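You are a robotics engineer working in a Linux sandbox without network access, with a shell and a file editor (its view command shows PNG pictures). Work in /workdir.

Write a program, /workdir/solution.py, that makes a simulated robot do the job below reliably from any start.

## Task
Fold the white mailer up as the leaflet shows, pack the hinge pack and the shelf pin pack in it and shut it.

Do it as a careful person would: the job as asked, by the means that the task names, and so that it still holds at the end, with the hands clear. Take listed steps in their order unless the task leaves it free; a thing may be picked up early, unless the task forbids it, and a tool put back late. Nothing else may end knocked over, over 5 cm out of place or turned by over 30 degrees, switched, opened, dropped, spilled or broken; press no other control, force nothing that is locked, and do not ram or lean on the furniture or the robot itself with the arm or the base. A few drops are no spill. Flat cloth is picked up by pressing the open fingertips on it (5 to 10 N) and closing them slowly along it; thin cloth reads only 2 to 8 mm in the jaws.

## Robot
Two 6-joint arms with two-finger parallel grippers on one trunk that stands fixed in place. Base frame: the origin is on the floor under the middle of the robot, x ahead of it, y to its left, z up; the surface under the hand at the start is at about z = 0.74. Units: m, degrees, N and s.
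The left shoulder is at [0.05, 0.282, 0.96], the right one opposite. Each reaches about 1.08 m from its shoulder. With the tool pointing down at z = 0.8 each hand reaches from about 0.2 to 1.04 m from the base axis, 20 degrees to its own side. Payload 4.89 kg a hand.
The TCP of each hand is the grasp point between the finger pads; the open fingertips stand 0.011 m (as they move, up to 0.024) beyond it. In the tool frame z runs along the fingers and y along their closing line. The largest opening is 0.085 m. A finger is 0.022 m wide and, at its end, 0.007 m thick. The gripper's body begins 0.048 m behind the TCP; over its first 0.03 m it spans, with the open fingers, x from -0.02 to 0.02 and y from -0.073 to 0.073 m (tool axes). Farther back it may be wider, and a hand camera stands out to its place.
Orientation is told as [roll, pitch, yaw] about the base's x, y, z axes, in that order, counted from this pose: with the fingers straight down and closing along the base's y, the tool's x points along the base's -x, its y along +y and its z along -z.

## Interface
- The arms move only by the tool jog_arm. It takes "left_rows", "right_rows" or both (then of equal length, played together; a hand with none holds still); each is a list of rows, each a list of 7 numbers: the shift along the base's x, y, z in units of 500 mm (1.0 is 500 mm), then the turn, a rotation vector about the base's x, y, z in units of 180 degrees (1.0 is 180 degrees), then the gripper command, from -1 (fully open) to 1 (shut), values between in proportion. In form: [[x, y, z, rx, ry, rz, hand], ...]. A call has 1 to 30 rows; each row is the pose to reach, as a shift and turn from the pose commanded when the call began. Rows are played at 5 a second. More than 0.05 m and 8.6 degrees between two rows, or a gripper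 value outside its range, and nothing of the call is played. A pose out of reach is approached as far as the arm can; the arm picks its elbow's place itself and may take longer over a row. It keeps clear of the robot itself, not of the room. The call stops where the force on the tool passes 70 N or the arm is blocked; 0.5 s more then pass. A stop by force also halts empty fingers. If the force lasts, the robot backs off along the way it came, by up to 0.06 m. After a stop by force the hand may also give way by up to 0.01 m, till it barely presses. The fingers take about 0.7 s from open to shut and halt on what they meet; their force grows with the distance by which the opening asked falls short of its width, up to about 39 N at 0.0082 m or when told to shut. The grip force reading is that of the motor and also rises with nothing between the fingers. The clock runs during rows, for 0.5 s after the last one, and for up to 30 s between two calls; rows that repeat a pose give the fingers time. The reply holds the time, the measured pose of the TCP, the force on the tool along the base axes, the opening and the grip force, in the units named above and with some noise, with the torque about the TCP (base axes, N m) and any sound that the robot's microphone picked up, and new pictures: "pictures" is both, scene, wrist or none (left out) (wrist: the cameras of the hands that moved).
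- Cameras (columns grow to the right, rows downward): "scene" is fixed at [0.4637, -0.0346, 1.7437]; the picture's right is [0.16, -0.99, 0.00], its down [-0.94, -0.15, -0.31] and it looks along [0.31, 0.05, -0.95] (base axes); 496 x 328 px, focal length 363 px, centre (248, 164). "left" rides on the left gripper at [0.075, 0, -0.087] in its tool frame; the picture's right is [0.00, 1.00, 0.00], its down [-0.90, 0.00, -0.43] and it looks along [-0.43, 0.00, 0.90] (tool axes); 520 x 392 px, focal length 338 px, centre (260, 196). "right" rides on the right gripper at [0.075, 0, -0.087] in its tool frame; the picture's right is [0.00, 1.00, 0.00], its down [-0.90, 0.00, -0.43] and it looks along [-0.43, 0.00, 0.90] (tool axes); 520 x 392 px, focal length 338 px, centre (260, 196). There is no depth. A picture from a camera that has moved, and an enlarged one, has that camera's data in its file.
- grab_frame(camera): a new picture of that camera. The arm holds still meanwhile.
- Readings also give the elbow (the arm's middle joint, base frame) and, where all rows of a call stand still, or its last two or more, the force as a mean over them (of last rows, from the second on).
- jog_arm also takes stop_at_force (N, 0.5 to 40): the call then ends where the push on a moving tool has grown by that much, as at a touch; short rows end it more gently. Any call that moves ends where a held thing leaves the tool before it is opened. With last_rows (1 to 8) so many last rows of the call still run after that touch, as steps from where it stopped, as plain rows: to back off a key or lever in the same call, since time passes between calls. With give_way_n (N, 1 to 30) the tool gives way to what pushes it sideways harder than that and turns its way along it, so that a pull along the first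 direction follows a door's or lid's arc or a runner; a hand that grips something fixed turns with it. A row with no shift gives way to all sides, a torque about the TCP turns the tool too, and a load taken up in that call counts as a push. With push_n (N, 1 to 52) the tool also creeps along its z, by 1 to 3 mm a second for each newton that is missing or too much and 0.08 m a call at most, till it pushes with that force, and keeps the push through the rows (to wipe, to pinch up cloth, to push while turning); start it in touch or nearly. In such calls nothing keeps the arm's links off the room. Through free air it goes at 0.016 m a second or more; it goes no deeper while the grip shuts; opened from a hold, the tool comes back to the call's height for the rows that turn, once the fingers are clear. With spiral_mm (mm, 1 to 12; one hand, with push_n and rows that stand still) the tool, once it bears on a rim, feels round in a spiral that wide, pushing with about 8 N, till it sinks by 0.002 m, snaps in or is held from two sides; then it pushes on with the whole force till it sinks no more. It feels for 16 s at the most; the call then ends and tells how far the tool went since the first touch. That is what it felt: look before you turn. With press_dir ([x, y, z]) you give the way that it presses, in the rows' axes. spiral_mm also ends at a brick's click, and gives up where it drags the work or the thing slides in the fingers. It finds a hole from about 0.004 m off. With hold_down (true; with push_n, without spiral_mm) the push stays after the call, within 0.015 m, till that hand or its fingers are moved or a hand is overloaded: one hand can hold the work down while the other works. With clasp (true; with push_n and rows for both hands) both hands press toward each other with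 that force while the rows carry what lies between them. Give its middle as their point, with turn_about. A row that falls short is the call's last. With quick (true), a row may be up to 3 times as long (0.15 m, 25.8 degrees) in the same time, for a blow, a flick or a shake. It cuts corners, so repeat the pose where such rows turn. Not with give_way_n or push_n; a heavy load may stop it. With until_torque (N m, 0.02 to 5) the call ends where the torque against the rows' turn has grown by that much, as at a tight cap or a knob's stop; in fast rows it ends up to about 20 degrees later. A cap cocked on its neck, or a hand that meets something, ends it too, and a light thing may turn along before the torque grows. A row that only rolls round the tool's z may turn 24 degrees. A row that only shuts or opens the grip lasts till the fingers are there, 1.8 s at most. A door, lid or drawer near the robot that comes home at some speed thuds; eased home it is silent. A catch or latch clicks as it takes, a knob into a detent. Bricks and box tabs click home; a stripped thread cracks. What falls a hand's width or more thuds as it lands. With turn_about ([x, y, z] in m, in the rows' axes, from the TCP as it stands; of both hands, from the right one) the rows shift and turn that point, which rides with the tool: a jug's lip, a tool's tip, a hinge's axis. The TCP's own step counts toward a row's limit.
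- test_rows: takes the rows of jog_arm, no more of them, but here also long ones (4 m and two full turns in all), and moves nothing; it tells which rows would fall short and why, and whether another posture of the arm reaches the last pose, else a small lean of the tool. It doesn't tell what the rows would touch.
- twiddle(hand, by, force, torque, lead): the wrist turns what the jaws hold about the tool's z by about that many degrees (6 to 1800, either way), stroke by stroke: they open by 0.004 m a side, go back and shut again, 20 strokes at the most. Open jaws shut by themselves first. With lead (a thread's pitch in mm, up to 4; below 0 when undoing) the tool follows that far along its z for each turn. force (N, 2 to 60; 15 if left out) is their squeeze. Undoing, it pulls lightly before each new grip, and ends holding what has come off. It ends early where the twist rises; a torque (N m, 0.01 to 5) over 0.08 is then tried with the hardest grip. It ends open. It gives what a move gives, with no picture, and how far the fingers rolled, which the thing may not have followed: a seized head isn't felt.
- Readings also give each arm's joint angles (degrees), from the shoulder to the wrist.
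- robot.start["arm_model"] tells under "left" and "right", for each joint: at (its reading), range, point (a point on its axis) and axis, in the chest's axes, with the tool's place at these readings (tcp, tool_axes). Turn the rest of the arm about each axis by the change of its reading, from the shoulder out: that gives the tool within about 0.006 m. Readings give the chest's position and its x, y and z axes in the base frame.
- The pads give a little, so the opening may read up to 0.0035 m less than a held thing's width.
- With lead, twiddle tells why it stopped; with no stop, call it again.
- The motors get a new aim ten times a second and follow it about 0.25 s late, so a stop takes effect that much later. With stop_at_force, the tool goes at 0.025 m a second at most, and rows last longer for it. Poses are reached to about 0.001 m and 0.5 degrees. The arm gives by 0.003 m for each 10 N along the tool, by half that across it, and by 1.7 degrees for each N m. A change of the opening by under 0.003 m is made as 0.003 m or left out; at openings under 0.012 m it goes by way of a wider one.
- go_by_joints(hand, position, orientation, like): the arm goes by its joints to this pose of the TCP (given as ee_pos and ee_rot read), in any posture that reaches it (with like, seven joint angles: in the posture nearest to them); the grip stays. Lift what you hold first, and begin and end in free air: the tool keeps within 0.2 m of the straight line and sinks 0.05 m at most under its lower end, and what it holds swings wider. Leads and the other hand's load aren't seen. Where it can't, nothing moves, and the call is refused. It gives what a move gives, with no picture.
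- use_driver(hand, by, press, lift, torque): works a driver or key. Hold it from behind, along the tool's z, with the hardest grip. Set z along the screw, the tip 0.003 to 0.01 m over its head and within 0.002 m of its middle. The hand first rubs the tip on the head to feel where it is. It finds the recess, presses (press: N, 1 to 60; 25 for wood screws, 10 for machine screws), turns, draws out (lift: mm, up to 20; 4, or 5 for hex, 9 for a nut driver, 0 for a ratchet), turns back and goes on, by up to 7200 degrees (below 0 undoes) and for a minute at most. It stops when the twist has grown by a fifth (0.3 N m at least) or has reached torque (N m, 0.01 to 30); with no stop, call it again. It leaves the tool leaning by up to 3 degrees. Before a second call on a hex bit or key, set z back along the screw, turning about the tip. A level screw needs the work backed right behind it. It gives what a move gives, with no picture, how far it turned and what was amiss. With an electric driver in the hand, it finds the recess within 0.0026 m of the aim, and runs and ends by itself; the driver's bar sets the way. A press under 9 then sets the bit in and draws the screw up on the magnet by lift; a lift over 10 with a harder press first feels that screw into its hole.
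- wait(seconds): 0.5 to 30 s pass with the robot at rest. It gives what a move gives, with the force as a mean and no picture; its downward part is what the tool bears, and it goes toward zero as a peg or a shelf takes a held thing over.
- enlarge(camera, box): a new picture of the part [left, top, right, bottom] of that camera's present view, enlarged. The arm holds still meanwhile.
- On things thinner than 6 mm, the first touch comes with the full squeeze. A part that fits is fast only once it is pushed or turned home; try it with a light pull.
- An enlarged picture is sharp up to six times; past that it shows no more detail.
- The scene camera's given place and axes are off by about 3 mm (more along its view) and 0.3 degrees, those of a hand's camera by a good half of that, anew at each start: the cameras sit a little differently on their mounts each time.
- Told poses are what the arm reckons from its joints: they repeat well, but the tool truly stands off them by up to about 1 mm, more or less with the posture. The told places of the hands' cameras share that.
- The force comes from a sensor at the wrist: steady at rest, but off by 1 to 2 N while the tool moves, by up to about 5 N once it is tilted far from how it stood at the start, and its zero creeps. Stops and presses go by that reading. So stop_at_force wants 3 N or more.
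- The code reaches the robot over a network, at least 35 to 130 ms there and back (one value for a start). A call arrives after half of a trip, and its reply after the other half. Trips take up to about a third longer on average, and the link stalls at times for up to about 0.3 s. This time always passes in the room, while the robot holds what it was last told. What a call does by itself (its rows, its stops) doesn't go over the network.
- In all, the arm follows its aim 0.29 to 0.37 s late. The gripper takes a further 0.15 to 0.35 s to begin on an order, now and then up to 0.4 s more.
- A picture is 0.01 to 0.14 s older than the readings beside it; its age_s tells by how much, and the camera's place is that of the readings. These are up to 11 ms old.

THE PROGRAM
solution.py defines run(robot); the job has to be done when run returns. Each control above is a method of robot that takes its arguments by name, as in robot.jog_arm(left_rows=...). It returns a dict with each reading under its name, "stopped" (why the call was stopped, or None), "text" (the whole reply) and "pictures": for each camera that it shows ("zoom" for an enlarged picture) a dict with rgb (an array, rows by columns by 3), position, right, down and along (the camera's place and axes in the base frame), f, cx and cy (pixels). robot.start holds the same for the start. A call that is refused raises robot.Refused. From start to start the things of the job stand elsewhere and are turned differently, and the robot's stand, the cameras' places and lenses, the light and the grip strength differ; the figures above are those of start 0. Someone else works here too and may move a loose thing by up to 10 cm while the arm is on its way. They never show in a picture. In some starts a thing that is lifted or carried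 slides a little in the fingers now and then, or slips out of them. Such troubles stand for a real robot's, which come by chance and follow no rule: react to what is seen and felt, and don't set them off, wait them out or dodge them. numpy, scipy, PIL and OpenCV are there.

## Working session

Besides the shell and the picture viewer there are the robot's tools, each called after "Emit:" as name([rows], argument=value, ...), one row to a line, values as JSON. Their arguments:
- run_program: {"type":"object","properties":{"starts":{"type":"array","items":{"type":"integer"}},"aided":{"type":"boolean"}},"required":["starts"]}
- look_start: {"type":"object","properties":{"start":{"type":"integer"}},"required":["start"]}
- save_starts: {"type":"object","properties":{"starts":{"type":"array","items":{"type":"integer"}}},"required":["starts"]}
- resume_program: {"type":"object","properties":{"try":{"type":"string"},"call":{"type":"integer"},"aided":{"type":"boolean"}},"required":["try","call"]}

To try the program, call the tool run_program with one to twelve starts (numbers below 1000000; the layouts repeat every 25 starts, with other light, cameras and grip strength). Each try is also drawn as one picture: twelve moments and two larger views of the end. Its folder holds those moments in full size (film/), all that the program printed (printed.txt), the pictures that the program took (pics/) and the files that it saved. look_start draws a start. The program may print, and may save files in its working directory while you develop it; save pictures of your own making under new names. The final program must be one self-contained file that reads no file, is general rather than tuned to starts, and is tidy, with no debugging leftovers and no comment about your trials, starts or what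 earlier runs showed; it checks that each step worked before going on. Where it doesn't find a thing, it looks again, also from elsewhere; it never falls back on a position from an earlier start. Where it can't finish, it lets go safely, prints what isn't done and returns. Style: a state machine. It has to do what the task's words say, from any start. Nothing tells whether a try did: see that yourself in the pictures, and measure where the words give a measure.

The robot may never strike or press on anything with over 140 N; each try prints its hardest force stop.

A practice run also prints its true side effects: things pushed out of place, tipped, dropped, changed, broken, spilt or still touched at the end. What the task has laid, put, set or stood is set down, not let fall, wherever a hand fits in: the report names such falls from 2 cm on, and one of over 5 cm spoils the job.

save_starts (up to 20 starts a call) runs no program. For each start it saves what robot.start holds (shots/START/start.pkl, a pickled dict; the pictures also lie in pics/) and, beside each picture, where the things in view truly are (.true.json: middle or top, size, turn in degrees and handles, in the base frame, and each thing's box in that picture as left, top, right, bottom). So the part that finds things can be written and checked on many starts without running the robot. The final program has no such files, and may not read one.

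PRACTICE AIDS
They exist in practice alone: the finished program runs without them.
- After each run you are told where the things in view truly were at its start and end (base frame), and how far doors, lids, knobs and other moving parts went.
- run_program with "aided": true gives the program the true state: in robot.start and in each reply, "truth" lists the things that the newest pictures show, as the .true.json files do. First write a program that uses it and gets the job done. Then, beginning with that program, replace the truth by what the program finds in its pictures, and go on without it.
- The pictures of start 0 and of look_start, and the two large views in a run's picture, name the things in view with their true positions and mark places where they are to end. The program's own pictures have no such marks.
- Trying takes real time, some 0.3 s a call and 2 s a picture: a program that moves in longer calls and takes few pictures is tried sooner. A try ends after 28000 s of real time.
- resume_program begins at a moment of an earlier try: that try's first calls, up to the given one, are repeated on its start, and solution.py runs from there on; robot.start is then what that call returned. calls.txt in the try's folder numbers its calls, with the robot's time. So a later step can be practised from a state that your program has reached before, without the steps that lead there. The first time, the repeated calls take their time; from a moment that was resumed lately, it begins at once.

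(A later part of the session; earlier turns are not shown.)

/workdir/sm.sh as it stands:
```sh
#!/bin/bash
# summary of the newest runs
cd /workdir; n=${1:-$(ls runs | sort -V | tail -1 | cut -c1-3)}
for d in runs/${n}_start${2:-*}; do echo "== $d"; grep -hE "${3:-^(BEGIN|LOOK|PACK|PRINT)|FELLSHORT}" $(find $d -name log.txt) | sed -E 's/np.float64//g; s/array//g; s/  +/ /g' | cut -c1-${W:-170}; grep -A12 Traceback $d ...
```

```bash
cd /workdir; W=200 ./sm.sh 046 9 | head -60; grep -n "BEGIN packing" -A40 $(find runs/046_start9 -name log.txt) | sed -E 's/np.float64//g; s/array//g; s/  +/ /g' | cut -c1-190 | tail -62 | head -50
```

```text
== runs/046_start9
BEGIN finding the mailer and the table call 0
PACK hinge 2 (([-3.5, 3.8]), -8.1, 18.0) ([0.827, 0.521, 0.749], -104.0, 0)
PACK shelf 2 none ([0.986, -0.082, 0.749], -33.0, 0)
PACK shelf 3 none ([0.986, -0.082, 0.749], -33.0, 0)
BEGIN finding the packs call 5
PACK shelf 5 none ([0.986, -0.082, 0.749], -33.0, 0)
PACK shelf 6 (([-10.6, -0.2]), -0.1, 18.0) ([0.986, -0.082, 0.749], -33.0, 0)
LOOK [7, 8] 0.98/444 err [ 0.7 1.7 -0.1] guess [-8.7 -1.1 -0.1] 
BEGIN sliding the blank to the edge call 12
LOOK [9, 10] 0.92/404 err [0.8 1.7 0.1] guess [19.5 18.4 1.9] 
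BEGIN sliding the blank to the edge call 19
LOOK [11, 12] 0.98/332 err [ 0.5 1. -0.1] guess [ 2.1 11.6 -1.9] 
BEGIN sliding the blank to the edge call 26
LOOK [13, 14] 0.96/372 err [-0.1 0.3 0.1] guess [-14.5 9.7 -27.1] 
BEGIN sliding the blank to the edge call 33
LOOK [15, 16] 0.90/402 err [ 0.1 1.1 -0. ] guess [ -1.9 21.8 -20.9] 
BEGIN sliding the blank to the edge call 40
LOOK [17, 18] 1.00/390 err [ 0.4 0.7 -0.4] guess [15.4 4.2 -0. ] 
BEGIN sliding the blank to the edge call 47
LOOK [19, 20] 1.00/403 err [ 0.4 0.6 -0.1] guess [-9.6 -1. 0. ] 
BEGIN sliding the blank to the edge call 54
LOOK [21, 22] 0.98/398 err [0.4 1. 0.1] guess [4.4 2. 0. ] 
BEGIN raising the back wall call 64
LOOK [25, 26] 0.98/484 err [-0.4 0.1 -0.1] guess [-0.3 -1.3 -0.8] bw=80/79 
BEGIN raising the front wall call 77
LOOK [27, 28] 0.94/525 err [-0.1 0.3 -0.2] guess [-2.4 2.1 0.9] fw=78/78 
BEGIN folding the right ears in call 88
LOOK [29, 30] 0.96/544 err [-0.2 -0.2 -0.1] guess [-0.6 -0.7 -0.2] rbe=90/89 rfe=90/91 
BEGIN folding the left ears in call 104
LOOK [31, 32] 0.95/575 err [ 0.4 -0.4 0.2] guess [ 0.4 -0.2 -0.1] lbe=92/92 lfe=94/92 
BEGIN folding the side walls call 120
LOOK [33, 34] 0.91/581 err [-1.2 0.4 0.6] guess [1.4 0.6 0.2] lfe=94/89 row=88/90 rwt=90/83 riw=90/96 low=88/88 lwt=90/93 
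BEGIN packing the hinge pack call 161
PACK hinge 35 (([-1. , 0.6]), 0.3, 18.0) ([0.827, 0.521, 0.749], -104.0, 0)
PACK hinge 36 (([-1.2, 0.2]), 0.2, 18.0) ([0.827, 0.521, 0.749], -104.0, 0)
LOOK [37, 38] 0.95/539 err [0.1 0.2 0.6] guess [-1.2 0.4 0.6] rwt=90/83 riw=90/96 lwt=90/93 
BEGIN sliding the box call 180
LOOK [39, 40] 0.94/523 err [-0.4 -0. 0.7] guess [ 0.4 -0.2 0.6] rwt=90/83 riw=90/96 lwt=90/93 
BEGIN packing the shelf pin pack call 188
PACK shelf 41 (([ 1.5, -0.8]), -0.4, 18.0) ([0.986, -0.082, 0.749], -33.0, 0)
PACK shelf 42 (([ 1.5, -0.7]), -0.0, 18.0) ([0.986, -0.082, 0.749], -33.0, 0)
LOOK [43, 44] none
LOOK [45, 46] none
PRINT In "pack", the mailer is not seen where it should be.
LOOK [47, 48] none
LOOK [49, 50] none
PRINT In "pack", the mailer is not seen where it should be.
LOOK [51, 52] none
LOOK [53, 54] none
PRINT In "pack", the mailer is not seen where it should be.
LOOK [55, 56] none
LOOK [57, 58] none
PRINT In "pack", the mailer is not seen where it should be.
LOOK [59, 60] none
LOOK [61, 62] none
PRINT In "pack", the mailer is not seen where it should be.
LOOK [63, 64] none
LOOK [65, 66] none
PRINT In "pack", the mailer is not seen where it should be.
166-PACK hinge 36 (([-1.2, 0.2]), 0.2, 18.0) ([0.827, 0.521, 0.749], -104.0, 0)
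167-[168 351s pick:1133<pack:1370] l:-0.6,-1.1,29.4 F 0.0,-0.1,0.8 w66.3 | bw=89 fw=91 llw=1 lwt=93 rbe=89 rfe=89 riw=96 rlw=1 row=90 rwt=83 tf=-1 @-48,-551,1 y-90
168-[169 353s pick:1134<pack:1370] l:-0.8,2.1,7.3 F 0.5,-0.1,0.9 w66.3 | bw=89 fw=91 llw=1 lwt=93 rbe=89 rfe=89 riw=96 rlw=1 row=90 rwt=83 tf=-1 @-48,-551,1 y-90
169-[170 355s pick:1136<pack:1370] l:0.1,2.4,8.6 F 0.4,-0.1,0.7 w40.1 | bw=89 fw=91 llw=1 lwt=93 rbe=89 rfe=89 riw=96 rlw=1 row=90 rwt=83 tf=-1 @-48,-551,1 y-90
170-[171 356s carry:1144<pick:1138] l:0.1,1.6,34.2 F 0.4,-0.5,0.1 w40.1 | bw=89 fw=91 llw=1 lwt=93 rbe=89 rfe=89 riw=96 rlw=1 row=90 rwt=83 tf=-1 @-48,-551,1 y-90
171-[172 360s carry:1144<pack:1374] l:-141.5,-10.9,78.8 F 1.0,0.1,0.3 w40.1 | bw=89 fw=91 lbe=89 lfe=89 liw=86 llw=1 low=90 lwt=93 rlw=1 rwt=83 tf=-1 @28,-3,-2 y-90
172-[173 362s carry:1144<pack:1375] l:-0.5,1.3,68.8 F -0.3,-0.3,0.1 w40.1 | bw=89 fw=91 lbe=89 lfe=89 liw=86 llw=1 low=90 lwt=93 riw=96 rwt=83 tf=-1 @28,-3,-2 y-90
173-[174 363s carry:1144<set_down:1151] l:-0.2,1.4,33.8 F 0.3,0.6,0.7 w40.1 | bw=89 fw=91 lbe=89 lfe=89 liw=86 llw=1 low=90 lwt=93 riw=96 row=90 rwt=83 @28,-3,-2 y-90
174-[175 365s set_down:1152<pack:1376] l:-0.6,1.6,7.1 F -0.2,-0.1,0.0 w40.1 | bw=89 fw=91 lbe=89 lfe=89 liw=86 llw=1 low=90 lwt=93 rfe=89 riw=96 rwt=83 @28,-3,-2 y-90 STOP stopped in row 1 (
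175-[176 367s set_down:1155<pack:1376] l:-0.5,1.4,5.2 F -0.0,-0.1,0.1 w48.1 | bw=89 fw=91 lbe=89 lfe=89 liw=86 llw=1 low=90 lwt=93 rfe=89 riw=96 rwt=83 @28,-3,-2 y-90
176-[177 368s set_down:1156<pack:1376] l:-1.0,-21.9,92.2 F -0.5,-0.3,0.7 w48.1 | bw=89 fw=91 lbe=89 lfe=89 liw=86 llw=1 low=90 lwt=93 riw=96 rwt=83 tf=-1 @28,-3,-2 y-90
177-[178 371s raise_hands:998<look_at_mailer:1039] l:-93.7,-137.0,288.2 F 0.4,-0.5,0.7 w0.0 r:90.2,-34.0,284.5 F -1.1,-1.1,-0.5 w0.0 | fw=91 lfe=89 llw=1 lwt=93 rbe=89 rfe=89 riw=96 rlw=1 ro
178-LOOK [37, 38] 0.95/539 err [0.1 0.2 0.6] guess [-1.2 0.4 0.6] rwt=90/83 riw=90/96 lwt=90/93 
179-BEGIN sliding the box call 180
180-[181 375s take_front_wall:773<hold_front_wall:1302] l:-44.4,-51.5,70.0 F 1.1,0.1,-0.5 w32.5 r:169.8,-19.9,149.3 F -2.4,-1.6,1.1 w0.0 | bw=89 fw=91 lbe=89 lfe=89 liw=86 llw=1 low=90 lwt=9
181-[182 377s take_front_wall:774<hold_front_wall:1302] l:-29.5,-51.9,33.2 F 0.3,-0.2,0.6 w32.5 | bw=89 fw=91 lbe=89 lfe=89 liw=86 llw=1 low=90 lwt=93 rfe=89 riw=96 rlw=1 @0,-0,1 y-90
182-[183 380s take_front_wall:777<hold_front_wall:1302] l:-29.8,-51.8,32.9 F 0.7,-1.0,0.0 w2.9 | bw=89 fw=90 lbe=89 lfe=89 liw=86 llw=1 low=90 lwt=93 rfe=89 riw=96 rlw=1 @0,-0,2 y-90
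183-[184 382s take_front_wall:781<hold_front_wall:1302] l:-29.5,-51.7,32.8 F 0.2,-1.0,6.2 w2.9 r:170.3,-20.3,148.5 F -2.1,-2.1,1.1 w0.0 | bw=89 fw=90 lbe=89 lfe=89 liw=86 llw=1 low=90 lwt=93
184-[185 386s leave_front_wall:786<slide_box:1309] l:-109.5,-52.1,116.1 F 1.2,-0.6,-0.2 w0.0 | fw=90 lbe=89 lfe=89 liw=86 llw=1 low=90 lwt=93 rlw=1 row=90 rwt=83 tf=-1 @-0,-0,1 y-90
185-[186 391s raise_hands:998<look_at_mailer:1039] l:-93.7,-137.0,288.0 F -0.0,-0.1,0.3 w0.0 r:90.3,-33.3,285.1 F -0.9,-1.1,0.1 w0.0 | fw=90 lfe=89 llw=1 lwt=93 rbe=89 rfe=89 riw=96 rlw=1 ro
186-LOOK [39, 40] 0.94/523 err [-0.4 -0. 0.7] guess [ 0.4 -0.2 0.6] rwt=90/83 riw=90/96 lwt=90/93 
187:BEGIN packing the shelf pin pack call 188
188-[189 test_rows] right hand would fall short: row 1, 2, 3 (row 1: joint 3 at its end (1 is at the shoulder); short by
189-[190 test_rows] every row is in reach
190-[191 394s pick:1122<pack:1370] r:-0.2,-58.8,249.9 F 1.5,2.1,-1.3 w85.1 | fw=90 lbe=89 lfe=89 liw=86 llw=1 low=90 lwt=93 rbe=89 rlw=1 rwt=83 tf=-1 @2,-388,1 y-90
191-[192 395s pick:1124<pack:1370] r:0.0,-63.5,122.3 F 1.2,2.8,-1.9 w85.1 | bw=89 fw=90 lfe=89 llw=1 lwt=93 rbe=89 riw=96 rlw=1 row=90 rwt=83 tf=-1 @2,-388,1 y-90
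192-PACK shelf 41 (([ 1.5, -0.8]), -0.4, 18.0) ([0.986, -0.082, 0.749], -33.0, 0)
193-[194 396s pick:1124<pack:1370] r:-0.1,-22.8,52.3 F 1.2,2.7,-1.7 w85.1 | bw=89 fw=90 lfe=89 liw=86 llw=1 low=90 lwt=93 rbe=89 rlw=1 tf=-1 @10,-399,1 y-90
194-PACK shelf 42 (([ 1.5, -0.7]), -0.0, 18.0) ([0.986, -0.082, 0.749], -33.0, 0)
195-[196 398s pick:1133<pack:1370] r:0.7,-1.1,30.8 F 1.7,2.2,-1.6 w61.9 | fw=90 lbe=89 lfe=89 liw=86 llw=1 low=90 lwt=93 rbe=89 rlw=1 tf=-1 @8,-399,1 y-90
196-[197 400s pick:1134<pack:1370] r:0.1,1.5,9.3 F 2.0,2.5,-1.2 w61.9 | fw=90 lbe=89 lfe=89 liw=86 llw=1 low=90 lwt=93 rbe=89 rlw=1 tf=-1 @8,-399,1 y-90
197-[198 403s pick:1136<pack:1370] r:0.4,0.6,10.2 F 1.8,2.9,-1.7 w35.9 | fw=90 lbe=89 lfe=89 liw=86 llw=1 low=90 lwt=93 rbe=89 rlw=1 tf=-1 @8,-399,1 y-90
198-[199 404s carry:1144<pick:1138] r:0.3,0.8,34.9 F 1.4,2.8,-2.4 w35.9 | fw=90 lbe=89 lfe=89 liw=86 llw=1 low=90 lwt=93 rbe=89 rlw=1 tf=-1 @8,-399,1 y-90
199-[200 408s carry:1144<pack:1374] r:141.2,-11.2,79.8 F 2.1,0.4,-2.2 w35.9 | bw=90 fw=90 lbe=89 llw=1 lid=2 rbe=89 rfe=89 riw=96 rlw=1 row=90 rwt=83 tf=-1 @-38,-52,-2 y-120
200-[201 410s carry:1144<pack:1375] r:-0.4,1.3,69.9 F 2.4,0.8,-0.8 w35.9 | bw=91 fw=90 lbe=89 llw=1 lid=4 rbe=90 rfe=89 riw=96 rlw=1 row=90 rwt=83 tf=-1 @-162,-34,-2 y-128
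201-[202 411s carry:1144<set_down:1151] r:-0.2,1.1,35.1 F 2.2,0.3,-1.7 w35.9 | bw=91 fw=90 lbe=89 llw=1 lid=2 rbe=90 rfe=89 riw=96 rlw=1 row=90 rwt=83 tf=-1 @-164,-37,-2 y-131
202-[203 412s set_down:1152<pack:1376] r:-0.2,1.4,6.2 F 1.9,0.2,-1.8 w35.9 | bw=91 fw=90 lbe=89 liw=86 lid=2 rbe=90 rfe=89 riw=96 rlw=1 row=90 rwt=83 tf=-1 @-164,-38,-2 y-131
203-[204 414s set_down:1155<pack:1376] r:0.0,1.7,4.9 F 1.7,0.6,-1.7 w44.8 | bw=91 fw=90 lbe=89 liw=86 lid=2 rbe=89 rfe=89 riw=96 rlw=1 row=90 rwt=83 tf=-1 @-164,-38,-2 y-131
204-[205 416s set_down:1156<pack:1376] r:-0.1,-43.4,82.6 F 2.2,0.5,-2.3 w44.8 | bw=91 fw=90 lbe=89 llw=1 lid=1 rbe=89 rfe=89 riw=96 rlw=1 row=90 rwt=83 tf=-1 @-170,-48,-2 y-138
205-[206 418s raise_hands:998<look_at_mailer:1039] l:-93.2,-136.8,287.8 F 0.3,-0.6,0.4 w0.0 r:90.3,-34.2,284.5 F -0.5,-1.1,-0.1 w0.0 | bw=91 fw=90 llw=1 lwt=93 lid=1 rbe=89 rfe=89 riw=96 rlw
206-LOOK [43, 44] none
207-[209 422s raise_hands:998<look_at_mailer:1039] l:-148.6,-32.9,352.4 F 0.5,-0.9,-1.0 w0.0 r:153.0,-154.6,351.2 F -0.7,-1.3,-0.8 w0.0 | bw=91 fw=90 lbe=89 lfe=89 liw=86 llw=1 low=90 lwt=93
208-LOOK [45, 46] none
209-PRINT In "pack", the mailer is not seen where it should be.
210-[212 425s raise_hands:998<look_at_mailer:1039] l:-94.3,-137.3,289.0 F -0.1,-0.1,1.0 w0.0 r:90.7,-33.6,285.3 F -1.2,-1.4,-0.6 w0.0 | bw=91 fw=90 llw=1 lwt=93 lid=1 rbe=89 rfe=89 riw=96 rl
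211-LOOK [47, 48] none
212-[215 429s raise_hands:998<look_at_mailer:1039] l:-148.5,-33.2,353.9 F 0.5,-1.0,-0.2 w0.0 r:153.0,-154.1,352.8 F -0.2,-1.0,-1.1 w0.0 | bw=91 fw=90 lbe=89 lfe=89 liw=86 llw=1 low=90 lwt=93
213-LOOK [49, 50] none
214-PRINT In "pack", the mailer is not seen where it should be.
215-[218 433s raise_hands:998<look_at_mailer:1039] l:-95.0,-136.7,288.2 F 0.4,0.1,0.4 w0.0 r:90.1,-34.3,285.1 F -1.2,-0.7,0.2 w0.0 | bw=91 fw=90 llw=1 lwt=93 lid=1 rbe=89 rfe=89 riw=96 rlw=1
```

View /workdir/runs/046_start9/film.png

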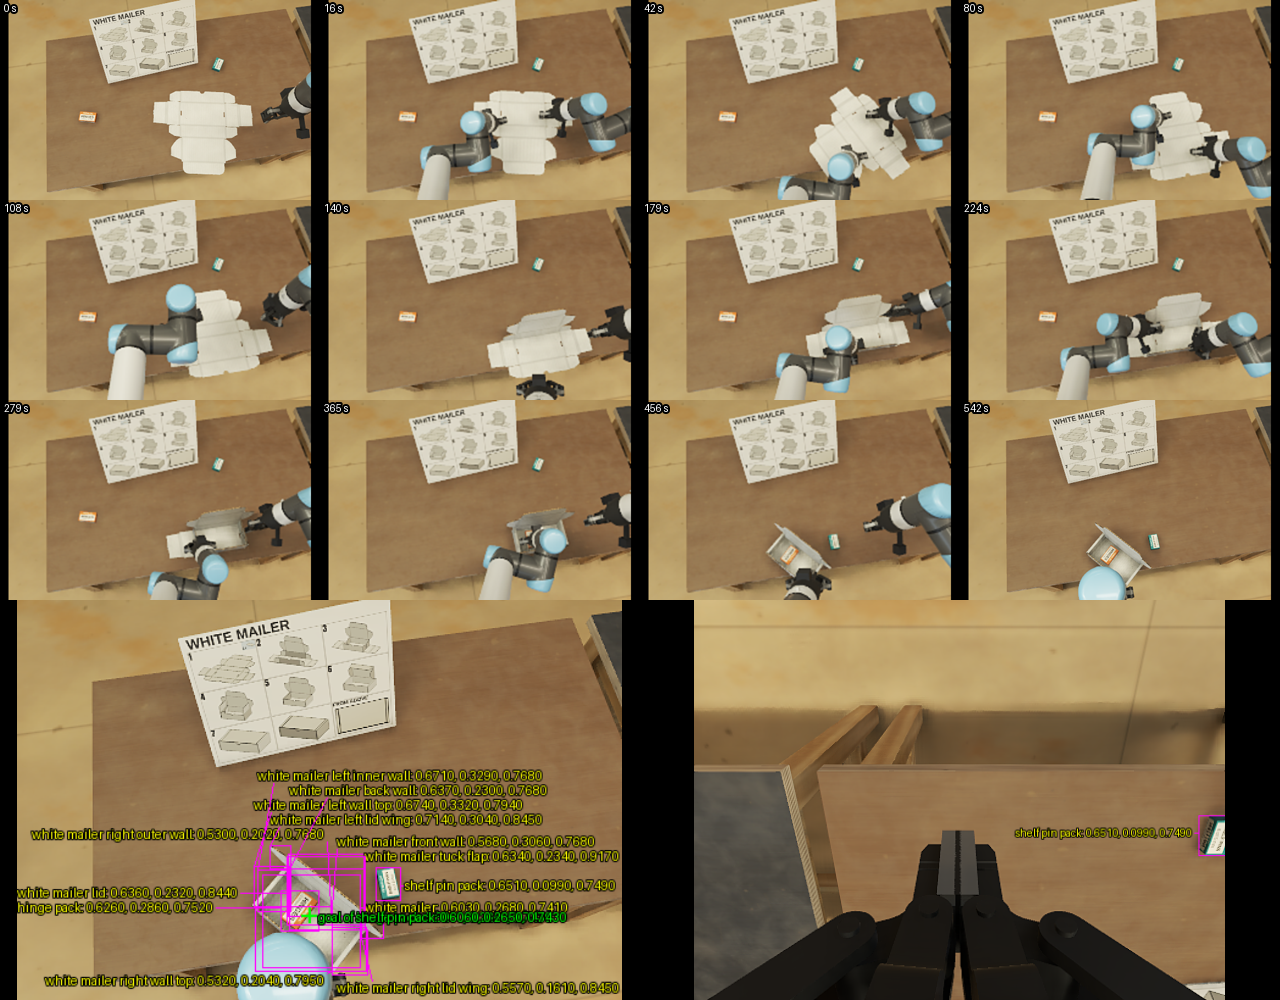

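```bash
cd /workdir && L=$(find runs/046_start14 -name log.txt); grep -n "STOP stopped in row 13" -B3 $L | sed -E 's/np.float64//g; s/array//g; s/  +/ /g' | cut -c1-220; echo; grep -n "BEGIN folding the side walls" -B2 -A40 $L | sed -E 's/np.float64//g; s/array//g; s/  +/ /g; s/<side_walls:[0-9]+//' | cut -c1-215 | head -44; echo; grep -n "BEGIN folding the side walls" -A22 $(find runs/046_start37 -name log.txt) | sed -E 's/np.float64//g; s/array//g; s/  +/ /g; s/<side_walls:[0-9]+//' | cut -c1-215 | tail -14
```

```text
48-BEGIN sliding the blank to the edge call 45
49-[46 62s align:1246<work:1446] l:-48.6,95.5,6.6 F 0.5,0.1,-0.4 w0.0 r:39.9,-59.7,7.2 F -0.5,0.1,0.9 w0.0 | @-21,39,2 y115
50-[47 64s align:1247<work:1446] l:-48.5,95.3,5.3 F 0.5,-0.8,6.3 w0.0 r:39.9,-59.8,5.8 F -0.0,-0.5,6.1 w0.0 | @-21,39,1 y115
51:[48 67s align:1250<work:1446] l:-84.4,-8.7,7.3 F -2.1,-1.1,3.2 w7.6 r:95.1,-10.1,6.4 F 0.2,0.4,2.0 w0.0 | lbe=0 llw=1 rbe=1 row=0 @-23,21,1 y132 STOP stopped in row 13 (left hand): the force on the tool passed its lim

154-[152 295s raise_hands:998<look_at_mailer:1039] l:-93.9,-136.8,287.9 F 0.3,0.7,-1.7 w0.0 r:90.2,-34.0,286.1 F -0.6,-0.0,1.5 w0.0 | bw=69 fw=79 lfe=92 llw=1 rbe=90 rfe=92 rlw=1 tf=-1 @0,-0,1 y-90
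155-LOOK [36, 37] 0.95/564 err [ 1.1 -0.4 -0.5] guess [ 0.2 0.3 -0.3] lbe=92/92 lfe=93/92 
156:BEGIN folding the side walls call 154
157-[155 300s take_front_wall:773<hold_front_wall:1302] l:-169.3,-19.9,150.1 F -0.1,0.3,-1.1 w0.0 r:44.8,-60.5,70.9 F -0.1,-0.0,0.9 w32.1 | bw=69 fw=79 lfe=92 llw=1 rbe=90 rfe=92 rlw=1 @-0,-1,1 y-90
158-[156 303s take_front_wall:774<hold_front_wall:1302] r:30.6,-57.2,26.4 F -0.3,0.3,1.4 w32.1 | bw=69 fw=79 lbe=90 lfe=92 llw=1 rbe=90 rfe=92 @-0,-1,1 y-90
159-[157 305s take_front_wall:777<hold_front_wall:1302] r:30.3,-51.5,26.9 F -0.4,0.1,1.2 w2.7 | bw=69 fw=90 lbe=90 lfe=92 llw=1 rbe=90 rfe=92 rlw=1 @1,-0,2 y-91
160-[158 306s take_front_wall:781<hold_front_wall:1302] l:-170.1,-19.9,150.1 F 0.2,0.4,-0.9 w0.0 r:30.0,-51.4,26.7 F -0.2,0.2,5.5 w2.7 | bw=69 fw=90 lbe=90 lfe=92 llw=1 rbe=90 rfe=92 rlw=1 @1,1,2 y-91
161-[159 312s square_walls:810] l:-94.7,10.6,26.8 F 1.3,0.6,-2.2 w3.2 | bw=69 fw=90 lbe=89 lfe=90 llw=1 rbe=90 rfe=92 @1,1,1 y-91
162-[160 316s square_walls:814] l:-93.5,6.7,17.9 F 0.1,-4.0,38.6 w3.2 r:30.0,-51.4,26.6 F -0.1,7.1,1.1 w3.5 | bw=81 fw=92 lbe=90 lfe=91 llw=1 rbe=90 rfe=92 @1,-0,1 y-91
163-[161 317s square_walls:815] l:-94.4,4.7,18.1 F 0.4,-1.5,2.2 w3.2 | bw=81 fw=92 lbe=90 lfe=90 llw=1 rbe=90 rfe=92 @1,-1,2 y-91
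164-[162 320s leave_front_wall:786] r:110.0,-52.0,109.7 F -1.0,0.1,1.1 w0.0 | bw=81 fw=92 lbe=90 lfe=90 llw=1 rbe=90 rfe=92 rlw=1 @1,-1,1 y-91
165-[163 324s raise_side:845] l:-98.3,4.2,19.9 F 1.3,0.1,-1.4 w2.7 r:239.9,-5.1,14.6 F -0.7,1.2,1.4 w0.0 | bw=81 fw=92 lbe=90 lfe=90 liw=1 llw=1 low=8 lwt=1 @-2,-2,21 y-91 tilt10
166-[164 325s raise_side:847] r:188.4,-4.5,14.7 F 1.5,1.1,0.9 w0.0 | bw=81 fw=92 lbe=91 lfe=91 liw=1 llw=1 low=8 lwt=1 rfe=92 row=1 @-3,-2,20 y-91 tilt10
167-[165 326s raise_side:848] l:-94.5,4.9,17.7 F 1.4,0.2,0.5 w3.2 r:188.1,-5.0,27.9 F -1.2,1.4,0.4 w0.0 | bw=81 fw=92 lbe=90 lfe=90 liw=1 llw=1 low=1 lwt=1 rfe=92 riw=8 row=19 rwt=9 @1,-1,3 y-91 tilt1
168-[166 329s raise_side:849] r:89.1,-5.4,94.3 F 1.7,0.7,1.3 w0.0 | lbe=90 lfe=90 liw=1 llw=1 low=1 lwt=1 rbe=91 rfe=92 riw=9 rlw=1 row=90 rwt=11 @1,-1,3 y-91 tilt1
169-[167 332s raise_side:850] r:58.3,14.6,73.5 F 1.2,-0.1,2.4 w0.0 | lbe=91 lfe=91 liw=1 low=1 lwt=1 rbe=90 rfe=92 riw=13 rlw=1 row=90 rwt=66 @-1,1,2 y-90
170-[168 335s raise_side:852] r:84.4,15.0,72.9 F -1.4,0.1,2.0 w52.9 | lbe=91 lfe=91 liw=1 llw=1 low=1 lwt=1 rbe=90 rfe=92 riw=13 rlw=1 row=90 rwt=68 @-0,-0,1 y-90
171-[169 336s raise_side:853] r:83.7,18.8,48.1 F -1.5,-0.4,2.6 w52.9 | lbe=91 lfe=91 liw=1 llw=1 low=1 lwt=1 rbe=90 rfe=92 riw=50 rlw=1 row=90 rwt=68 @-0,-0,1 y-90
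172-[170 339s lock_side:861] r:82.9,25.6,24.5 F -0.6,-1.7,5.8 w37.5 | bw=81 lbe=90 lfe=90 liw=1 low=1 lwt=1 rbe=90 rfe=92 riw=80 rlw=1 row=90 rwt=67 @-0,1,1 y-90
173-[171 341s lock_side:862] r:94.9,26.0,26.1 F -0.4,-1.0,-1.8 w9.7 | lbe=90 lfe=90 liw=1 llw=1 low=1 lwt=1 rbe=90 rfe=90 riw=112 rlw=1 row=90 rwt=68 @-0,-0,3 y-90 tilt1
174-[172 344s lock_side:864] r:94.6,26.2,23.5 F 2.5,-4.2,39.2 w9.7 | lbe=90 lfe=90 liw=1 llw=1 low=1 lwt=1 rbe=90 rfe=90 riw=111 rlw=1 row=90 rwt=69 @-0,-0,1 y-90
175-[173 346s lock_side:865] r:94.7,26.1,23.0 F -1.8,-0.9,0.6 w20.0 | lbe=90 lfe=90 liw=1 llw=1 low=1 lwt=1 rbe=89 rfe=89 riw=108 rlw=1 row=89 rwt=64 @-0,-0,2 y-90
176-[174 347s lock_side:866] r:94.7,26.1,23.1 F -2.1,-1.1,0.5 w20.0 | lbe=90 lfe=90 liw=1 llw=1 low=1 lwt=1 rbe=89 rfe=89 riw=108 rlw=1 row=89 rwt=64 @-0,-0,2 y-90
177-[175 348s lock_side:867] r:94.4,25.4,25.1 F -2.2,-0.5,-0.3 w26.5 | lbe=90 lfe=90 liw=1 llw=1 low=1 lwt=1 rbe=89 rfe=90 riw=101 rlw=1 row=89 rwt=65 @1,-0,2 y-90
178-[176 350s lock_side:861] r:82.6,25.4,24.9 F -0.1,-0.9,5.2 w38.9 | bw=81 lbe=90 lfe=90 liw=1 low=1 lwt=1 rbe=90 rfe=90 riw=92 rlw=1 row=90 rwt=54 @-0,-1,1 y-91
179-[177 353s lock_side:862] r:95.3,26.1,26.0 F -1.8,-0.1,-1.9 w9.2 | lbe=90 lfe=90 liw=1 llw=1 low=1 lwt=1 rbe=90 rfe=90 riw=119 rlw=1 row=90 rwt=61 @1,-1,2 y-91
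180-[178 355s lock_side:864] r:95.0,26.4,24.2 F 2.0,-4.3,39.0 w9.2 | lbe=90 lfe=90 liw=1 llw=1 low=1 lwt=1 rbe=90 rfe=90 riw=118 rlw=1 row=90 rwt=62 @-0,-1,1 y-91
181-[179 357s lock_side:865] r:94.9,26.4,24.5 F -1.8,-1.4,1.2 w20.0 | lbe=90 lfe=90 liw=1 llw=1 low=1 lwt=1 rbe=89 rfe=90 riw=110 rlw=1 row=90 rwt=61 @-0,-1,2 y-91
182-[180 359s lock_side:866] r:94.9,26.4,24.4 F -1.8,-1.0,0.3 w20.0 | lbe=90 lfe=90 liw=1 llw=1 low=1 lwt=1 rbe=89 rfe=90 riw=110 rlw=1 row=90 rwt=61 @-0,-1,2 y-91
183-[181 360s lock_side:867] r:94.5,25.9,25.5 F -1.6,-0.4,0.0 w25.9 | lbe=90 lfe=90 liw=1 llw=1 low=1 lwt=1 rbe=89 rfe=89 riw=103 rlw=1 row=89 rwt=63 @1,-1,2 y-91
184-[182 363s lock_side:861] r:82.7,25.5,24.7 F -0.5,-1.7,5.1 w37.5 | bw=81 lbe=90 lfe=90 liw=1 low=1 lwt=1 rbe=90 rfe=90 riw=96 rlw=1 row=90 rwt=50 @-0,-1,1 y-91
185-[183 365s lock_side:862] r:95.2,25.7,26.0 F -1.6,-0.8,-2.4 w9.2 | lbe=90 lfe=90 liw=1 llw=1 low=1 lwt=1 rbe=90 rfe=90 riw=121 rlw=1 row=90 rwt=58 @1,-1,2 y-91 tilt1
186-[184 368s lock_side:864] r:95.1,26.2,23.6 F 1.7,-4.9,38.9 w9.2 | lbe=90 lfe=90 liw=1 llw=1 low=1 lwt=1 rbe=90 rfe=90 riw=119 rlw=1 row=90 rwt=60 @-0,-1,1 y-91
187-[185 370s lock_side:865] r:95.0,26.6,23.9 F -2.2,-0.9,1.4 w20.0 | lbe=90 lfe=90 liw=1 llw=1 low=1 lwt=1 rbe=89 rfe=90 riw=112 rlw=1 row=90 rwt=60 @-0,-1,2 y-91
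188-[186 371s lock_side:866] r:95.1,26.8,23.9 F -2.2,-0.5,0.5 w20.0 | lbe=90 lfe=90 liw=1 llw=1 low=1 lwt=1 rbe=89 rfe=90 riw=112 rlw=1 row=90 rwt=60 @1,-1,2 y-91
189-[187 373s lock_side:867] r:94.4,25.6,25.4 F -2.1,-0.4,-0.2 w27.3 | lbe=90 lfe=90 liw=1 llw=1 low=1 lwt=1 rbe=89 rfe=90 riw=103 rlw=1 row=89 rwt=61 @1,-1,2 y-91
190-PRINT In "side_walls", the right tab did not click home.
191-[188 376s let_go:1433<work:1452] l:-94.9,-30.3,77.3 F 0.7,0.0,-1.8 w22.7 | bw=81 fw=81 lbe=88 lfe=88 llw=1 rbe=89 rfe=89 riw=102 rlw=1 row=88 rwt=55 @7,-0,2 y-91
192-[189 378s let_go:1433<work:1452] r:94.4,-26.7,72.7 F -0.9,-0.5,-0.5 w47.3 | bw=80 lbe=88 lfe=88 llw=1 low=1 lwt=1 rbe=88 rfe=88 riw=87 rlw=1 row=83 rwt=41 @19,-52,31 y-93 tilt9
193-[190 380s raise_hands:998<look_at_mailer:1039] l:-95.6,-137.2,288.2 F -0.8,-0.1,1.2 w0.0 r:92.0,-33.7,287.6 F 1.2,0.8,-2.0 w43.5 | bw=81 lbe=88 lfe=-36 liw=1 lwt=1 rbe=88 rfe=88 riw=128 rlw=1 row=86 @16,-77,267 
194-LOOK [38, 39] none
195-[193 400s raise_hands:998<look_at_mailer:1039] l:-148.7,-32.8,352.8 F -0.2,0.6,-1.3 w0.0 r:153.8,-154.2,352.8 F -0.1,-0.0,0.2 w10.8 | bw=82 fw=82 lwt=-1 lid=-4 rbe=90 rfe=90 riw=125 rlw=-2 row=90 rwt=46 tf=-1 @5
196-LOOK [40, 41] none

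156-[155 309s raise_side:845] l:-97.2,4.5,11.6 F 0.6,-0.3,0.9 w3.2 r:239.6,-5.4,13.6 F 1.7,-1.2,0.2 w0.0 | bw=92 fw=92 lbe=90 lfe=90 liw=1 llw=1 low=9 lwt=1 @-3,-1,21 y-89 tilt11
157-[156 310s raise_side:847] r:188.6,-5.0,14.0 F 3.2,-1.8,-0.4 w0.0 | bw=92 fw=92 lbe=90 lfe=90 liw=1 llw=1 low=9 lwt=1 rfe=91 @-3,0,21 y-89 tilt10
158-[157 312s raise_side:848] l:-94.7,4.5,9.4 F -0.4,-0.1,2.2 w3.2 r:187.7,-5.4,27.2 F 1.8,-0.8,-1.7 w0.0 | bw=92 fw=92 lbe=90 lfe=90 liw=1 llw=1 low=1 lwt=1 rfe=91 riw=8 row=19 rwt=9 @1,-0,3 y-89 tilt1
159-[158 314s raise_side:849] r:89.1,-4.9,93.0 F 2.8,0.0,0.5 w0.0 | lbe=91 lfe=91 liw=1 llw=1 low=1 lwt=1 rbe=91 rfe=91 riw=9 rlw=6 row=90 rwt=10 @-0,0,2 y-90
160-[159 317s raise_side:850] r:57.2,14.8,72.3 F 0.6,-3.2,0.3 w0.0 | lbe=91 lfe=91 liw=1 low=1 lwt=1 rbe=91 rfe=91 riw=10 rlw=6 row=90 rwt=69 @-0,3,1 y-88
161-[160 320s raise_side:852] r:83.9,14.7,71.8 F -0.0,-2.4,-0.6 w52.0 | lbe=91 lfe=91 liw=1 llw=1 low=1 lwt=1 rbe=91 rfe=91 riw=9 rlw=6 row=86 rwt=76 @-0,3,1 y-88
162-[161 321s raise_side:853] r:83.9,19.6,47.2 F -0.3,-3.1,0.9 w52.0 | lbe=91 lfe=91 liw=1 llw=1 low=1 lwt=1 rbe=92 rfe=91 riw=26 rlw=6 row=87 rwt=90 @-0,3,1 y-88
163-[162 323s lock_side:861] r:82.8,25.8,24.4 F 0.6,-1.9,5.8 w37.5 | bw=86 lbe=91 lfe=91 liw=1 low=1 lwt=1 rbe=93 rfe=90 riw=48 rlw=6 row=90 rwt=97 @-0,3,1 y-88
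164-[163 326s lock_side:862] r:94.1,25.8,25.3 F 0.3,-2.9,-3.0 w9.5 | lbe=91 lfe=91 liw=1 llw=1 low=1 lwt=1 rbe=90 rfe=90 riw=110 rlw=6 row=90 rwt=70 @-0,3,2 y-88
165-[164 328s lock_side:864] r:94.4,26.2,17.8 F 2.7,-5.1,24.4 w9.5 | lbe=91 lfe=91 liw=1 llw=1 low=1 lwt=1 rbe=90 rfe=90 riw=96 rlw=6 row=90 rwt=85 @-0,2,1 y-88 HEARD click
166-[165 330s lock_side:865] r:94.5,25.8,18.1 F 0.1,-2.6,-1.0 w19.5 | lbe=91 lfe=91 liw=1 llw=1 low=1 lwt=1 rbe=89 rfe=89 riw=94 rlw=6 row=89 rwt=86 @-0,2,1 y-88
167-[166 332s lock_side:866] r:94.5,25.8,18.1 F 0.4,-3.1,-0.8 w19.5 | lbe=91 lfe=91 liw=1 llw=1 low=1 lwt=1 rbe=89 rfe=89 riw=94 rlw=6 row=90 rwt=86 @-0,2,1 y-88
168-[167 333s lock_side:867] r:94.1,26.3,24.8 F 0.7,-2.5,-1.8 w26.5 | lbe=91 lfe=91 liw=1 llw=1 low=1 lwt=1 rbe=89 rfe=89 riw=93 rlw=6 row=89 rwt=86 @-0,2,1 y-88
169-[168 335s take_side_wall:874] r:94.6,14.8,24.4 F 2.6,-2.7,-1.9 w9.5 | lbe=91 lfe=91 liw=1 llw=1 low=1 lwt=1 rbe=90 rfe=90 riw=94 rlw=6 row=90 rwt=87 @-0,2,2 y-88
```

View /workdir/runs/046_start14/film.png

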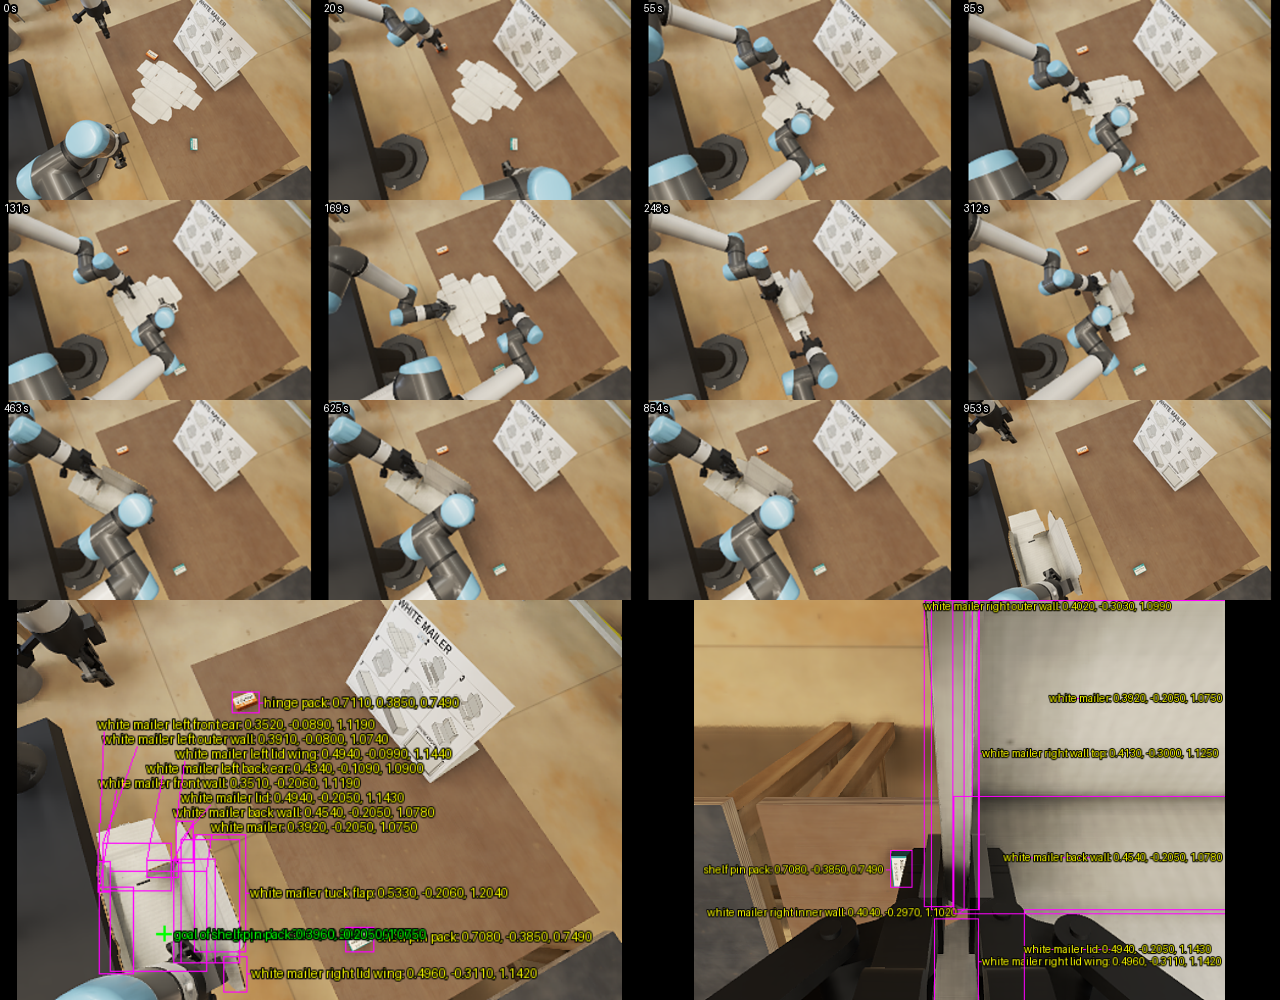

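```bash
cd /workdir && for d in runs/043_start* runs/046_start*; do L=$(find $d -name log.txt); echo "== $d"; grep -E "square_walls" $L | head -2 | sed -E 's/np.float64//g; s/array//g; s/  +/ /g; s/<side_walls:[0-9]+//; s/ (l|r)(be|fe|lw)=[-0-9]+//g' | cut -c1-175; done; for n in 14 37; do grep -E "fold_back_wall|fold_front_wall" $(find runs/046_start$n -name log.txt) | sed -E 's/np.float64//g; s/array//g; s/  +/ /g; s/<(back|front)_wall:[0-9]+//' | cut -c1-175; done
```

```text
== runs/043_start19
[159 316s square_walls:796] l:-94.1,10.5,24.6 F 1.5,-3.1,0.7 w3.2 | bw=70 fw=90 @1,1,1 y-92
[160 320s square_walls:800] l:-93.2,6.4,10.8 F 0.3,-6.5,30.1 w3.2 | bw=87 fw=93 low=1 row=0 @2,-1,1 y-93
== runs/043_start21
[163 320s square_walls:796] l:-94.7,11.5,26.8 F -2.3,1.4,0.3 w2.9 | bw=69 fw=90 @1,-0,1 y-90
[164 324s square_walls:800] l:-93.7,5.9,10.3 F -4.5,-3.2,30.1 w3.2 | bw=90 fw=93 low=1 @1,-0,1 y-90
== runs/043_start37
[172 339s square_walls:796] l:-95.2,11.2,28.0 F 0.4,0.6,2.2 w2.7 | bw=72 fw=90 @-0,-0,1 y-91
[173 343s square_walls:800] l:-94.3,6.3,10.3 F 1.3,-0.7,25.4 w3.2 | bw=93 fw=93 low=1 @1,-1,1 y-91
== runs/043_start4
[151 270s square_walls:796] l:-95.0,11.3,27.4 F 0.8,0.5,1.3 w2.9 | bw=71 fw=90 @0,0,1 y-90
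[152 274s square_walls:800] l:-94.4,6.4,9.1 F -0.8,-3.5,27.6 w2.9 | bw=93 fw=92 low=1 @1,-1,1 y-91
== runs/043_start7
== runs/043_start9
[123 254s square_walls:796] l:-94.8,10.7,26.8 F -0.8,-0.2,0.8 w2.9 | bw=70 fw=90 @0,-0,1 y-87
[124 258s square_walls:800] l:-92.9,5.5,13.0 F -4.1,-3.7,35.0 w3.2 | bw=87 fw=93 low=1 @0,-1,1 y-88
== runs/046_start13
[129 242s square_walls:810] l:-94.8,10.8,27.8 F 0.2,-0.4,2.9 w2.8 | bw=70 fw=90 @-1,-0,1 y-89
[130 245s square_walls:814] l:-93.9,5.0,9.8 F -2.7,-2.5,27.2 w3.2 | bw=92 fw=93 low=1 @-0,-1,1 y-89
== runs/046_start14
[159 312s square_walls:810] l:-94.7,10.6,26.8 F 1.3,0.6,-2.2 w3.2 | bw=69 fw=90 @1,1,1 y-91
[160 316s square_walls:814] l:-93.5,6.7,17.9 F 0.1,-4.0,38.6 w3.2 r:30.0,-51.4,26.6 F -0.1,7.1,1.1 w3.5 | bw=81 fw=92 @1,-0,1 y-91
== runs/046_start18
[130 256s square_walls:810] l:-94.6,10.6,26.5 F -0.6,-1.2,-0.8 w3.2 | bw=70 fw=90 @1,1,1 y-93
[131 260s square_walls:814] l:-93.1,6.2,11.8 F 0.1,-4.3,30.7 w3.2 r:30.0,-50.0,26.0 F -3.3,7.5,1.8 w3.6 | bw=87 fw=93 low=1 @1,0,1 y-94
== runs/046_start37
[151 297s square_walls:810] l:-95.0,10.9,27.0 F 0.2,-0.9,0.6 w3.2 | bw=71 fw=90 @-0,0,1 y-89
[152 301s square_walls:814] l:-94.4,5.8,9.0 F 0.1,-0.5,22.5 w3.2 | bw=93 fw=93 low=1 @0,-1,1 y-90
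== runs/046_start7
[126 245s square_walls:810] l:-94.7,11.1,26.7 F -0.7,-0.1,1.0 w2.9 | bw=71 fw=90 lwt=1 @-1,1,1 y-91
[127 248s square_walls:814] l:-93.8,6.6,8.2 F -2.3,1.4,24.6 w3.2 | bw=93 fw=91 low=1 lwt=1 @0,-0,1 y-91
== runs/046_start9
[125 261s square_walls:810] l:-95.1,11.3,27.1 F 0.3,0.1,0.6 w3.2 | bw=70 fw=90 @1,-0,1 y-90
[126 265s square_walls:814] l:-94.0,5.3,12.7 F -0.9,-4.5,34.4 w2.9 r:31.1,-51.4,26.2 F -3.2,5.2,4.8 w3.6 | bw=88 fw=93 low=1 @1,-1,1 y-90
[99 164s fold_back_wall:725] l:-24.4,-93.7,9.4 F 0.8,-0.3,-1.6 w0.0 r:109.0,227.9,8.2 F -0.5,2.0,1.2 w0.0 | rbe=1 @-0,1,2 y-89
[100 165s fold_back_wall:727] l:-24.4,-93.7,-0.8 F 1.0,1.1,0.3 w0.0 | fw=-2 rbe=1 @-0,-2,17 y-89 tilt13
[101 166s fold_back_wall:728] r:68.9,227.9,7.7 F 0.0,1.3,0.5 w0.0 | fw=-2 rbe=1 @-0,-2,19 y-89 tilt14
[102 168s fold_back_wall:729] l:0.7,-26.0,36.9 F 1.4,-1.2,-1.7 w0.0 | fw=-1 rbe=1 @-1,-1,9 y-89 tilt6
[103 170s hold_down:697<fold_back_wall:734] l:0.6,-25.1,13.2 F 1.2,-1.9,2.2 w0.0 | bw=5 fw=2 lid=3 rbe=1 @-1,-1,3 y-89 tilt2
[104 171s hold_down:698<fold_back_wall:734] l:0.2,-25.5,12.0 F 0.1,-0.7,22.1 w0.0 | bw=6 fw=1 lid=5 rbe=1 @-1,-1,1 y-89
[105 176s fold_back_wall:735] l:0.1,-25.4,12.1 F 0.2,-0.8,22.0 w0.0 r:44.4,-59.2,88.1 F 2.9,1.6,7.7 w0.0 | bw=137 fw=1 lbe=-4 llw=1 lid=14 rbe=-4 tf=-5 @-1,-0,1 y-89
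[106 182s fold_back_wall:736] l:0.1,-25.4,12.1 F 0.3,-0.9,21.8 w0.0 r:44.1,-59.4,87.6 F 2.3,1.6,7.2 w0.0 | bw=138 fw=1 lbe=-6 llw=1 lid=12 rbe=-6 tf=-5 @-1,-0,1 y-89
[107 186s fold_back_wall:738] l:0.2,-25.3,12.0 F 0.2,-1.3,22.9 w0.0 r:138.2,124.7,179.1 F -0.5,0.8,1.0 w0.0 | bw=79 fw=1 lbe=-1 lid=1 rbe=-1 tf=-1 @-1,-0,1 y-89
[108 188s lift_off:703<fold_back_wall:739] l:0.1,-25.9,15.7 F 2.5,-1.0,-2.7 w0.0 | bw=79 fw=1 lbe=-1 lid=1 rbe=-1 tf=-1 @-1,-0,1 y-89
[112 195s fold_front_wall:758] l:-44.9,-130.1,69.9 F 0.8,0.7,-1.7 w0.0 r:39.0,14.9,57.1 F 0.2,1.4,1.0 w0.0 | bw=79 fw=1 llw=1 lid=1 rbe=-1 tf=-1 @0,0,1 y-89
[113 196s hold_down:697<fold_front_wall:759] r:29.4,19.8,6.5 F 0.3,0.8,1.1 w0.0 | bw=75 fw=1 lbe=-1 lid=1 rbe=-1 tf=-1 @0,0,1 y-89
[114 198s hold_down:698<fold_front_wall:759] r:28.6,20.3,3.5 F 1.0,-5.7,23.2 w0.0 | bw=75 fw=1 lbe=-1 lid=1 rbe=-1 @0,0,1 y-89
[115 200s fold_front_wall:760] l:-25.7,-91.0,-26.3 F -0.8,-6.1,-1.7 w0.0 r:29.0,22.7,3.4 F 0.7,1.0,20.6 w0.0 | bw=74 fw=5 lid=1 rbe=-1 row=0 @0,3,1 y-90
[116 204s fold_front_wall:762] l:-25.4,-26.5,36.9 F 0.2,-5.6,-0.2 w0.0 r:29.0,22.9,3.4 F 0.5,1.7,21.0 w0.0 | bw=74 fw=135 lbe=-1 lfe=-1 lid=1 rbe=-1 rfe=-1 @0,3,1 y-90
[117 211s fold_front_wall:763] r:28.9,23.0,3.4 F 0.0,2.2,20.4 w0.0 | bw=74 fw=135 lbe=-1 lfe=-1 llw=1 lid=1 rbe=-1 rfe=-1 @0,3,1 y-90
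[118 213s fold_front_wall:765] l:-25.6,-82.3,68.2 F 0.6,0.3,-1.7 w0.0 r:28.8,23.0,3.4 F 0.7,3.3,22.5 w0.0 | bw=74 fw=79 lbe=-1 lfe=-1 lid=1 rbe=-1 rfe=-1 @0,3,1 y-90
[119 214s lift_off:703<fold_front_wall:766] r:38.8,20.1,12.4 F -1.1,0.8,0.4 w0.0 | bw=74 fw=79 lfe=-1 lid=1 rbe=-1 rfe=-1 tf=-1 @2,2,1 y-90
[91 147s fold_back_wall:725] l:-24.5,-93.5,9.9 F 0.5,-0.5,0.1 w0.0 r:110.6,228.7,9.1 F 1.6,-2.2,-0.3 w0.0 | rbe=1 rlw=1 @-1,-0,2 y-88
[92 148s fold_back_wall:727] l:-24.4,-93.6,-0.3 F 0.1,0.1,1.6 w0.0 | fw=-2 rbe=1 rlw=1 @-1,-3,16 y-88 tilt13
[93 150s fold_back_wall:728] r:71.3,228.6,7.6 F 1.8,-2.3,-1.2 w0.0 | fw=-2 rbe=1 rlw=1 @-1,-3,18 y-88 tilt14
[94 152s fold_back_wall:729] l:1.3,-25.3,37.1 F 1.8,-1.0,-1.4 w0.0 | fw=-1 rbe=1 rlw=1 @-2,-2,8 y-88 tilt6
[95 153s hold_down:697<fold_back_wall:734] l:1.0,-24.7,14.1 F 1.4,-0.5,2.1 w0.0 | bw=4 fw=1 lid=3 rbe=1 rlw=1 @-2,-2,4 y-88 tilt2
[96 155s hold_down:698<fold_back_wall:734] l:1.1,-24.8,12.5 F 0.3,-1.6,21.2 w0.0 | bw=6 fw=1 lid=5 rbe=1 rlw=1 @-2,-2,1 y-88
[97 159s fold_back_wall:735] l:0.7,-24.2,12.5 F -0.5,-0.1,20.4 w0.0 r:46.8,-57.9,87.7 F 3.8,1.2,6.5 w0.0 | bw=137 fw=1 lbe=-4 llw=1 lid=13 rbe=-4 rlw=1 tf=-5 @-3,-1,1 y-87
[98 166s fold_back_wall:736] l:0.7,-24.3,12.5 F -0.6,-0.1,22.5 w0.0 | bw=138 fw=1 lbe=-7 llw=1 lid=12 rbe=-7 rlw=1 tf=-5 @-3,-1,1 y-87
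[99 170s fold_back_wall:738] l:0.7,-24.2,12.6 F -0.7,-0.3,21.1 w0.0 r:140.2,125.7,178.1 F 0.8,-1.0,0.1 w0.0 | bw=79 fw=1 lbe=-1 lid=1 rbe=-1 rlw=1 @-3,-1,1 y-87
[100 171s lift_off:703<fold_back_wall:739] l:0.8,-25.4,15.7 F 1.8,-1.5,-1.4 w0.0 | bw=79 fw=1 lbe=-1 lid=1 rbe=-1 rlw=1 @-3,-1,1 y-87
[104 179s fold_front_wall:758] l:-44.9,-129.8,69.9 F 0.1,-0.2,0.3 w0.0 r:40.7,15.5,56.4 F 0.9,-1.1,0.3 w0.0 | bw=79 fw=1 llw=1 lid=1 rbe=-1 rlw=1 tf=-1 @-2,-0,1 y-87
[105 180s hold_down:697<fold_front_wall:759] r:31.6,20.0,5.6 F 1.5,-0.4,0.5 w0.0 | bw=75 fw=1 lbe=-1 lid=1 rbe=-1 rlw=1 tf=-1 @-2,-0,1 y-87
[106 182s hold_down:698<fold_front_wall:759] r:31.4,20.3,3.0 F 2.3,-6.8,21.9 w0.0 | bw=75 fw=1 lbe=-1 lid=1 rbe=-1 rlw=1 tf=-1 @-2,-0,1 y-87
[107 184s fold_front_wall:760] l:-25.9,-91.7,-26.3 F -1.5,-5.7,-0.2 w0.0 r:32.0,22.4,3.1 F 2.2,-1.9,20.4 w0.0 | bw=74 fw=5 lid=1 rbe=-1 rlw=1 @-1,3,1 y-88
[108 188s fold_front_wall:762] l:-25.2,-26.2,36.9 F 0.7,-4.3,1.7 w0.0 r:31.8,23.1,3.1 F 0.4,-1.1,21.6 w0.0 | bw=74 fw=134 lbe=-1 llw=1 lid=1 rbe=-1 rlw=1 @-1,4,1 y-89
[109 195s fold_front_wall:763] r:31.9,23.1,3.1 F 0.3,-0.6,21.4 w0.0 | bw=74 fw=134 lbe=-1 llw=1 lid=1 rbe=-1 rlw=1 @-1,4,1 y-89
[110 197s fold_front_wall:765] l:-25.8,-83.0,68.3 F -0.1,0.0,-0.5 w0.0 r:31.9,23.2,3.1 F 0.5,-0.6,21.3 w0.0 | bw=74 fw=78 lbe=-1 lid=1 rbe=-1 rlw=1 @-1,4,1 y-89
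[111 198s lift_off:703<fold_front_wall:766] r:41.6,21.0,11.9 F 0.9,-0.6,-0.5 w0.0 | bw=74 fw=78 lid=1 rbe=-1 rlw=1 tf=-1 @1,3,1 y-89
```

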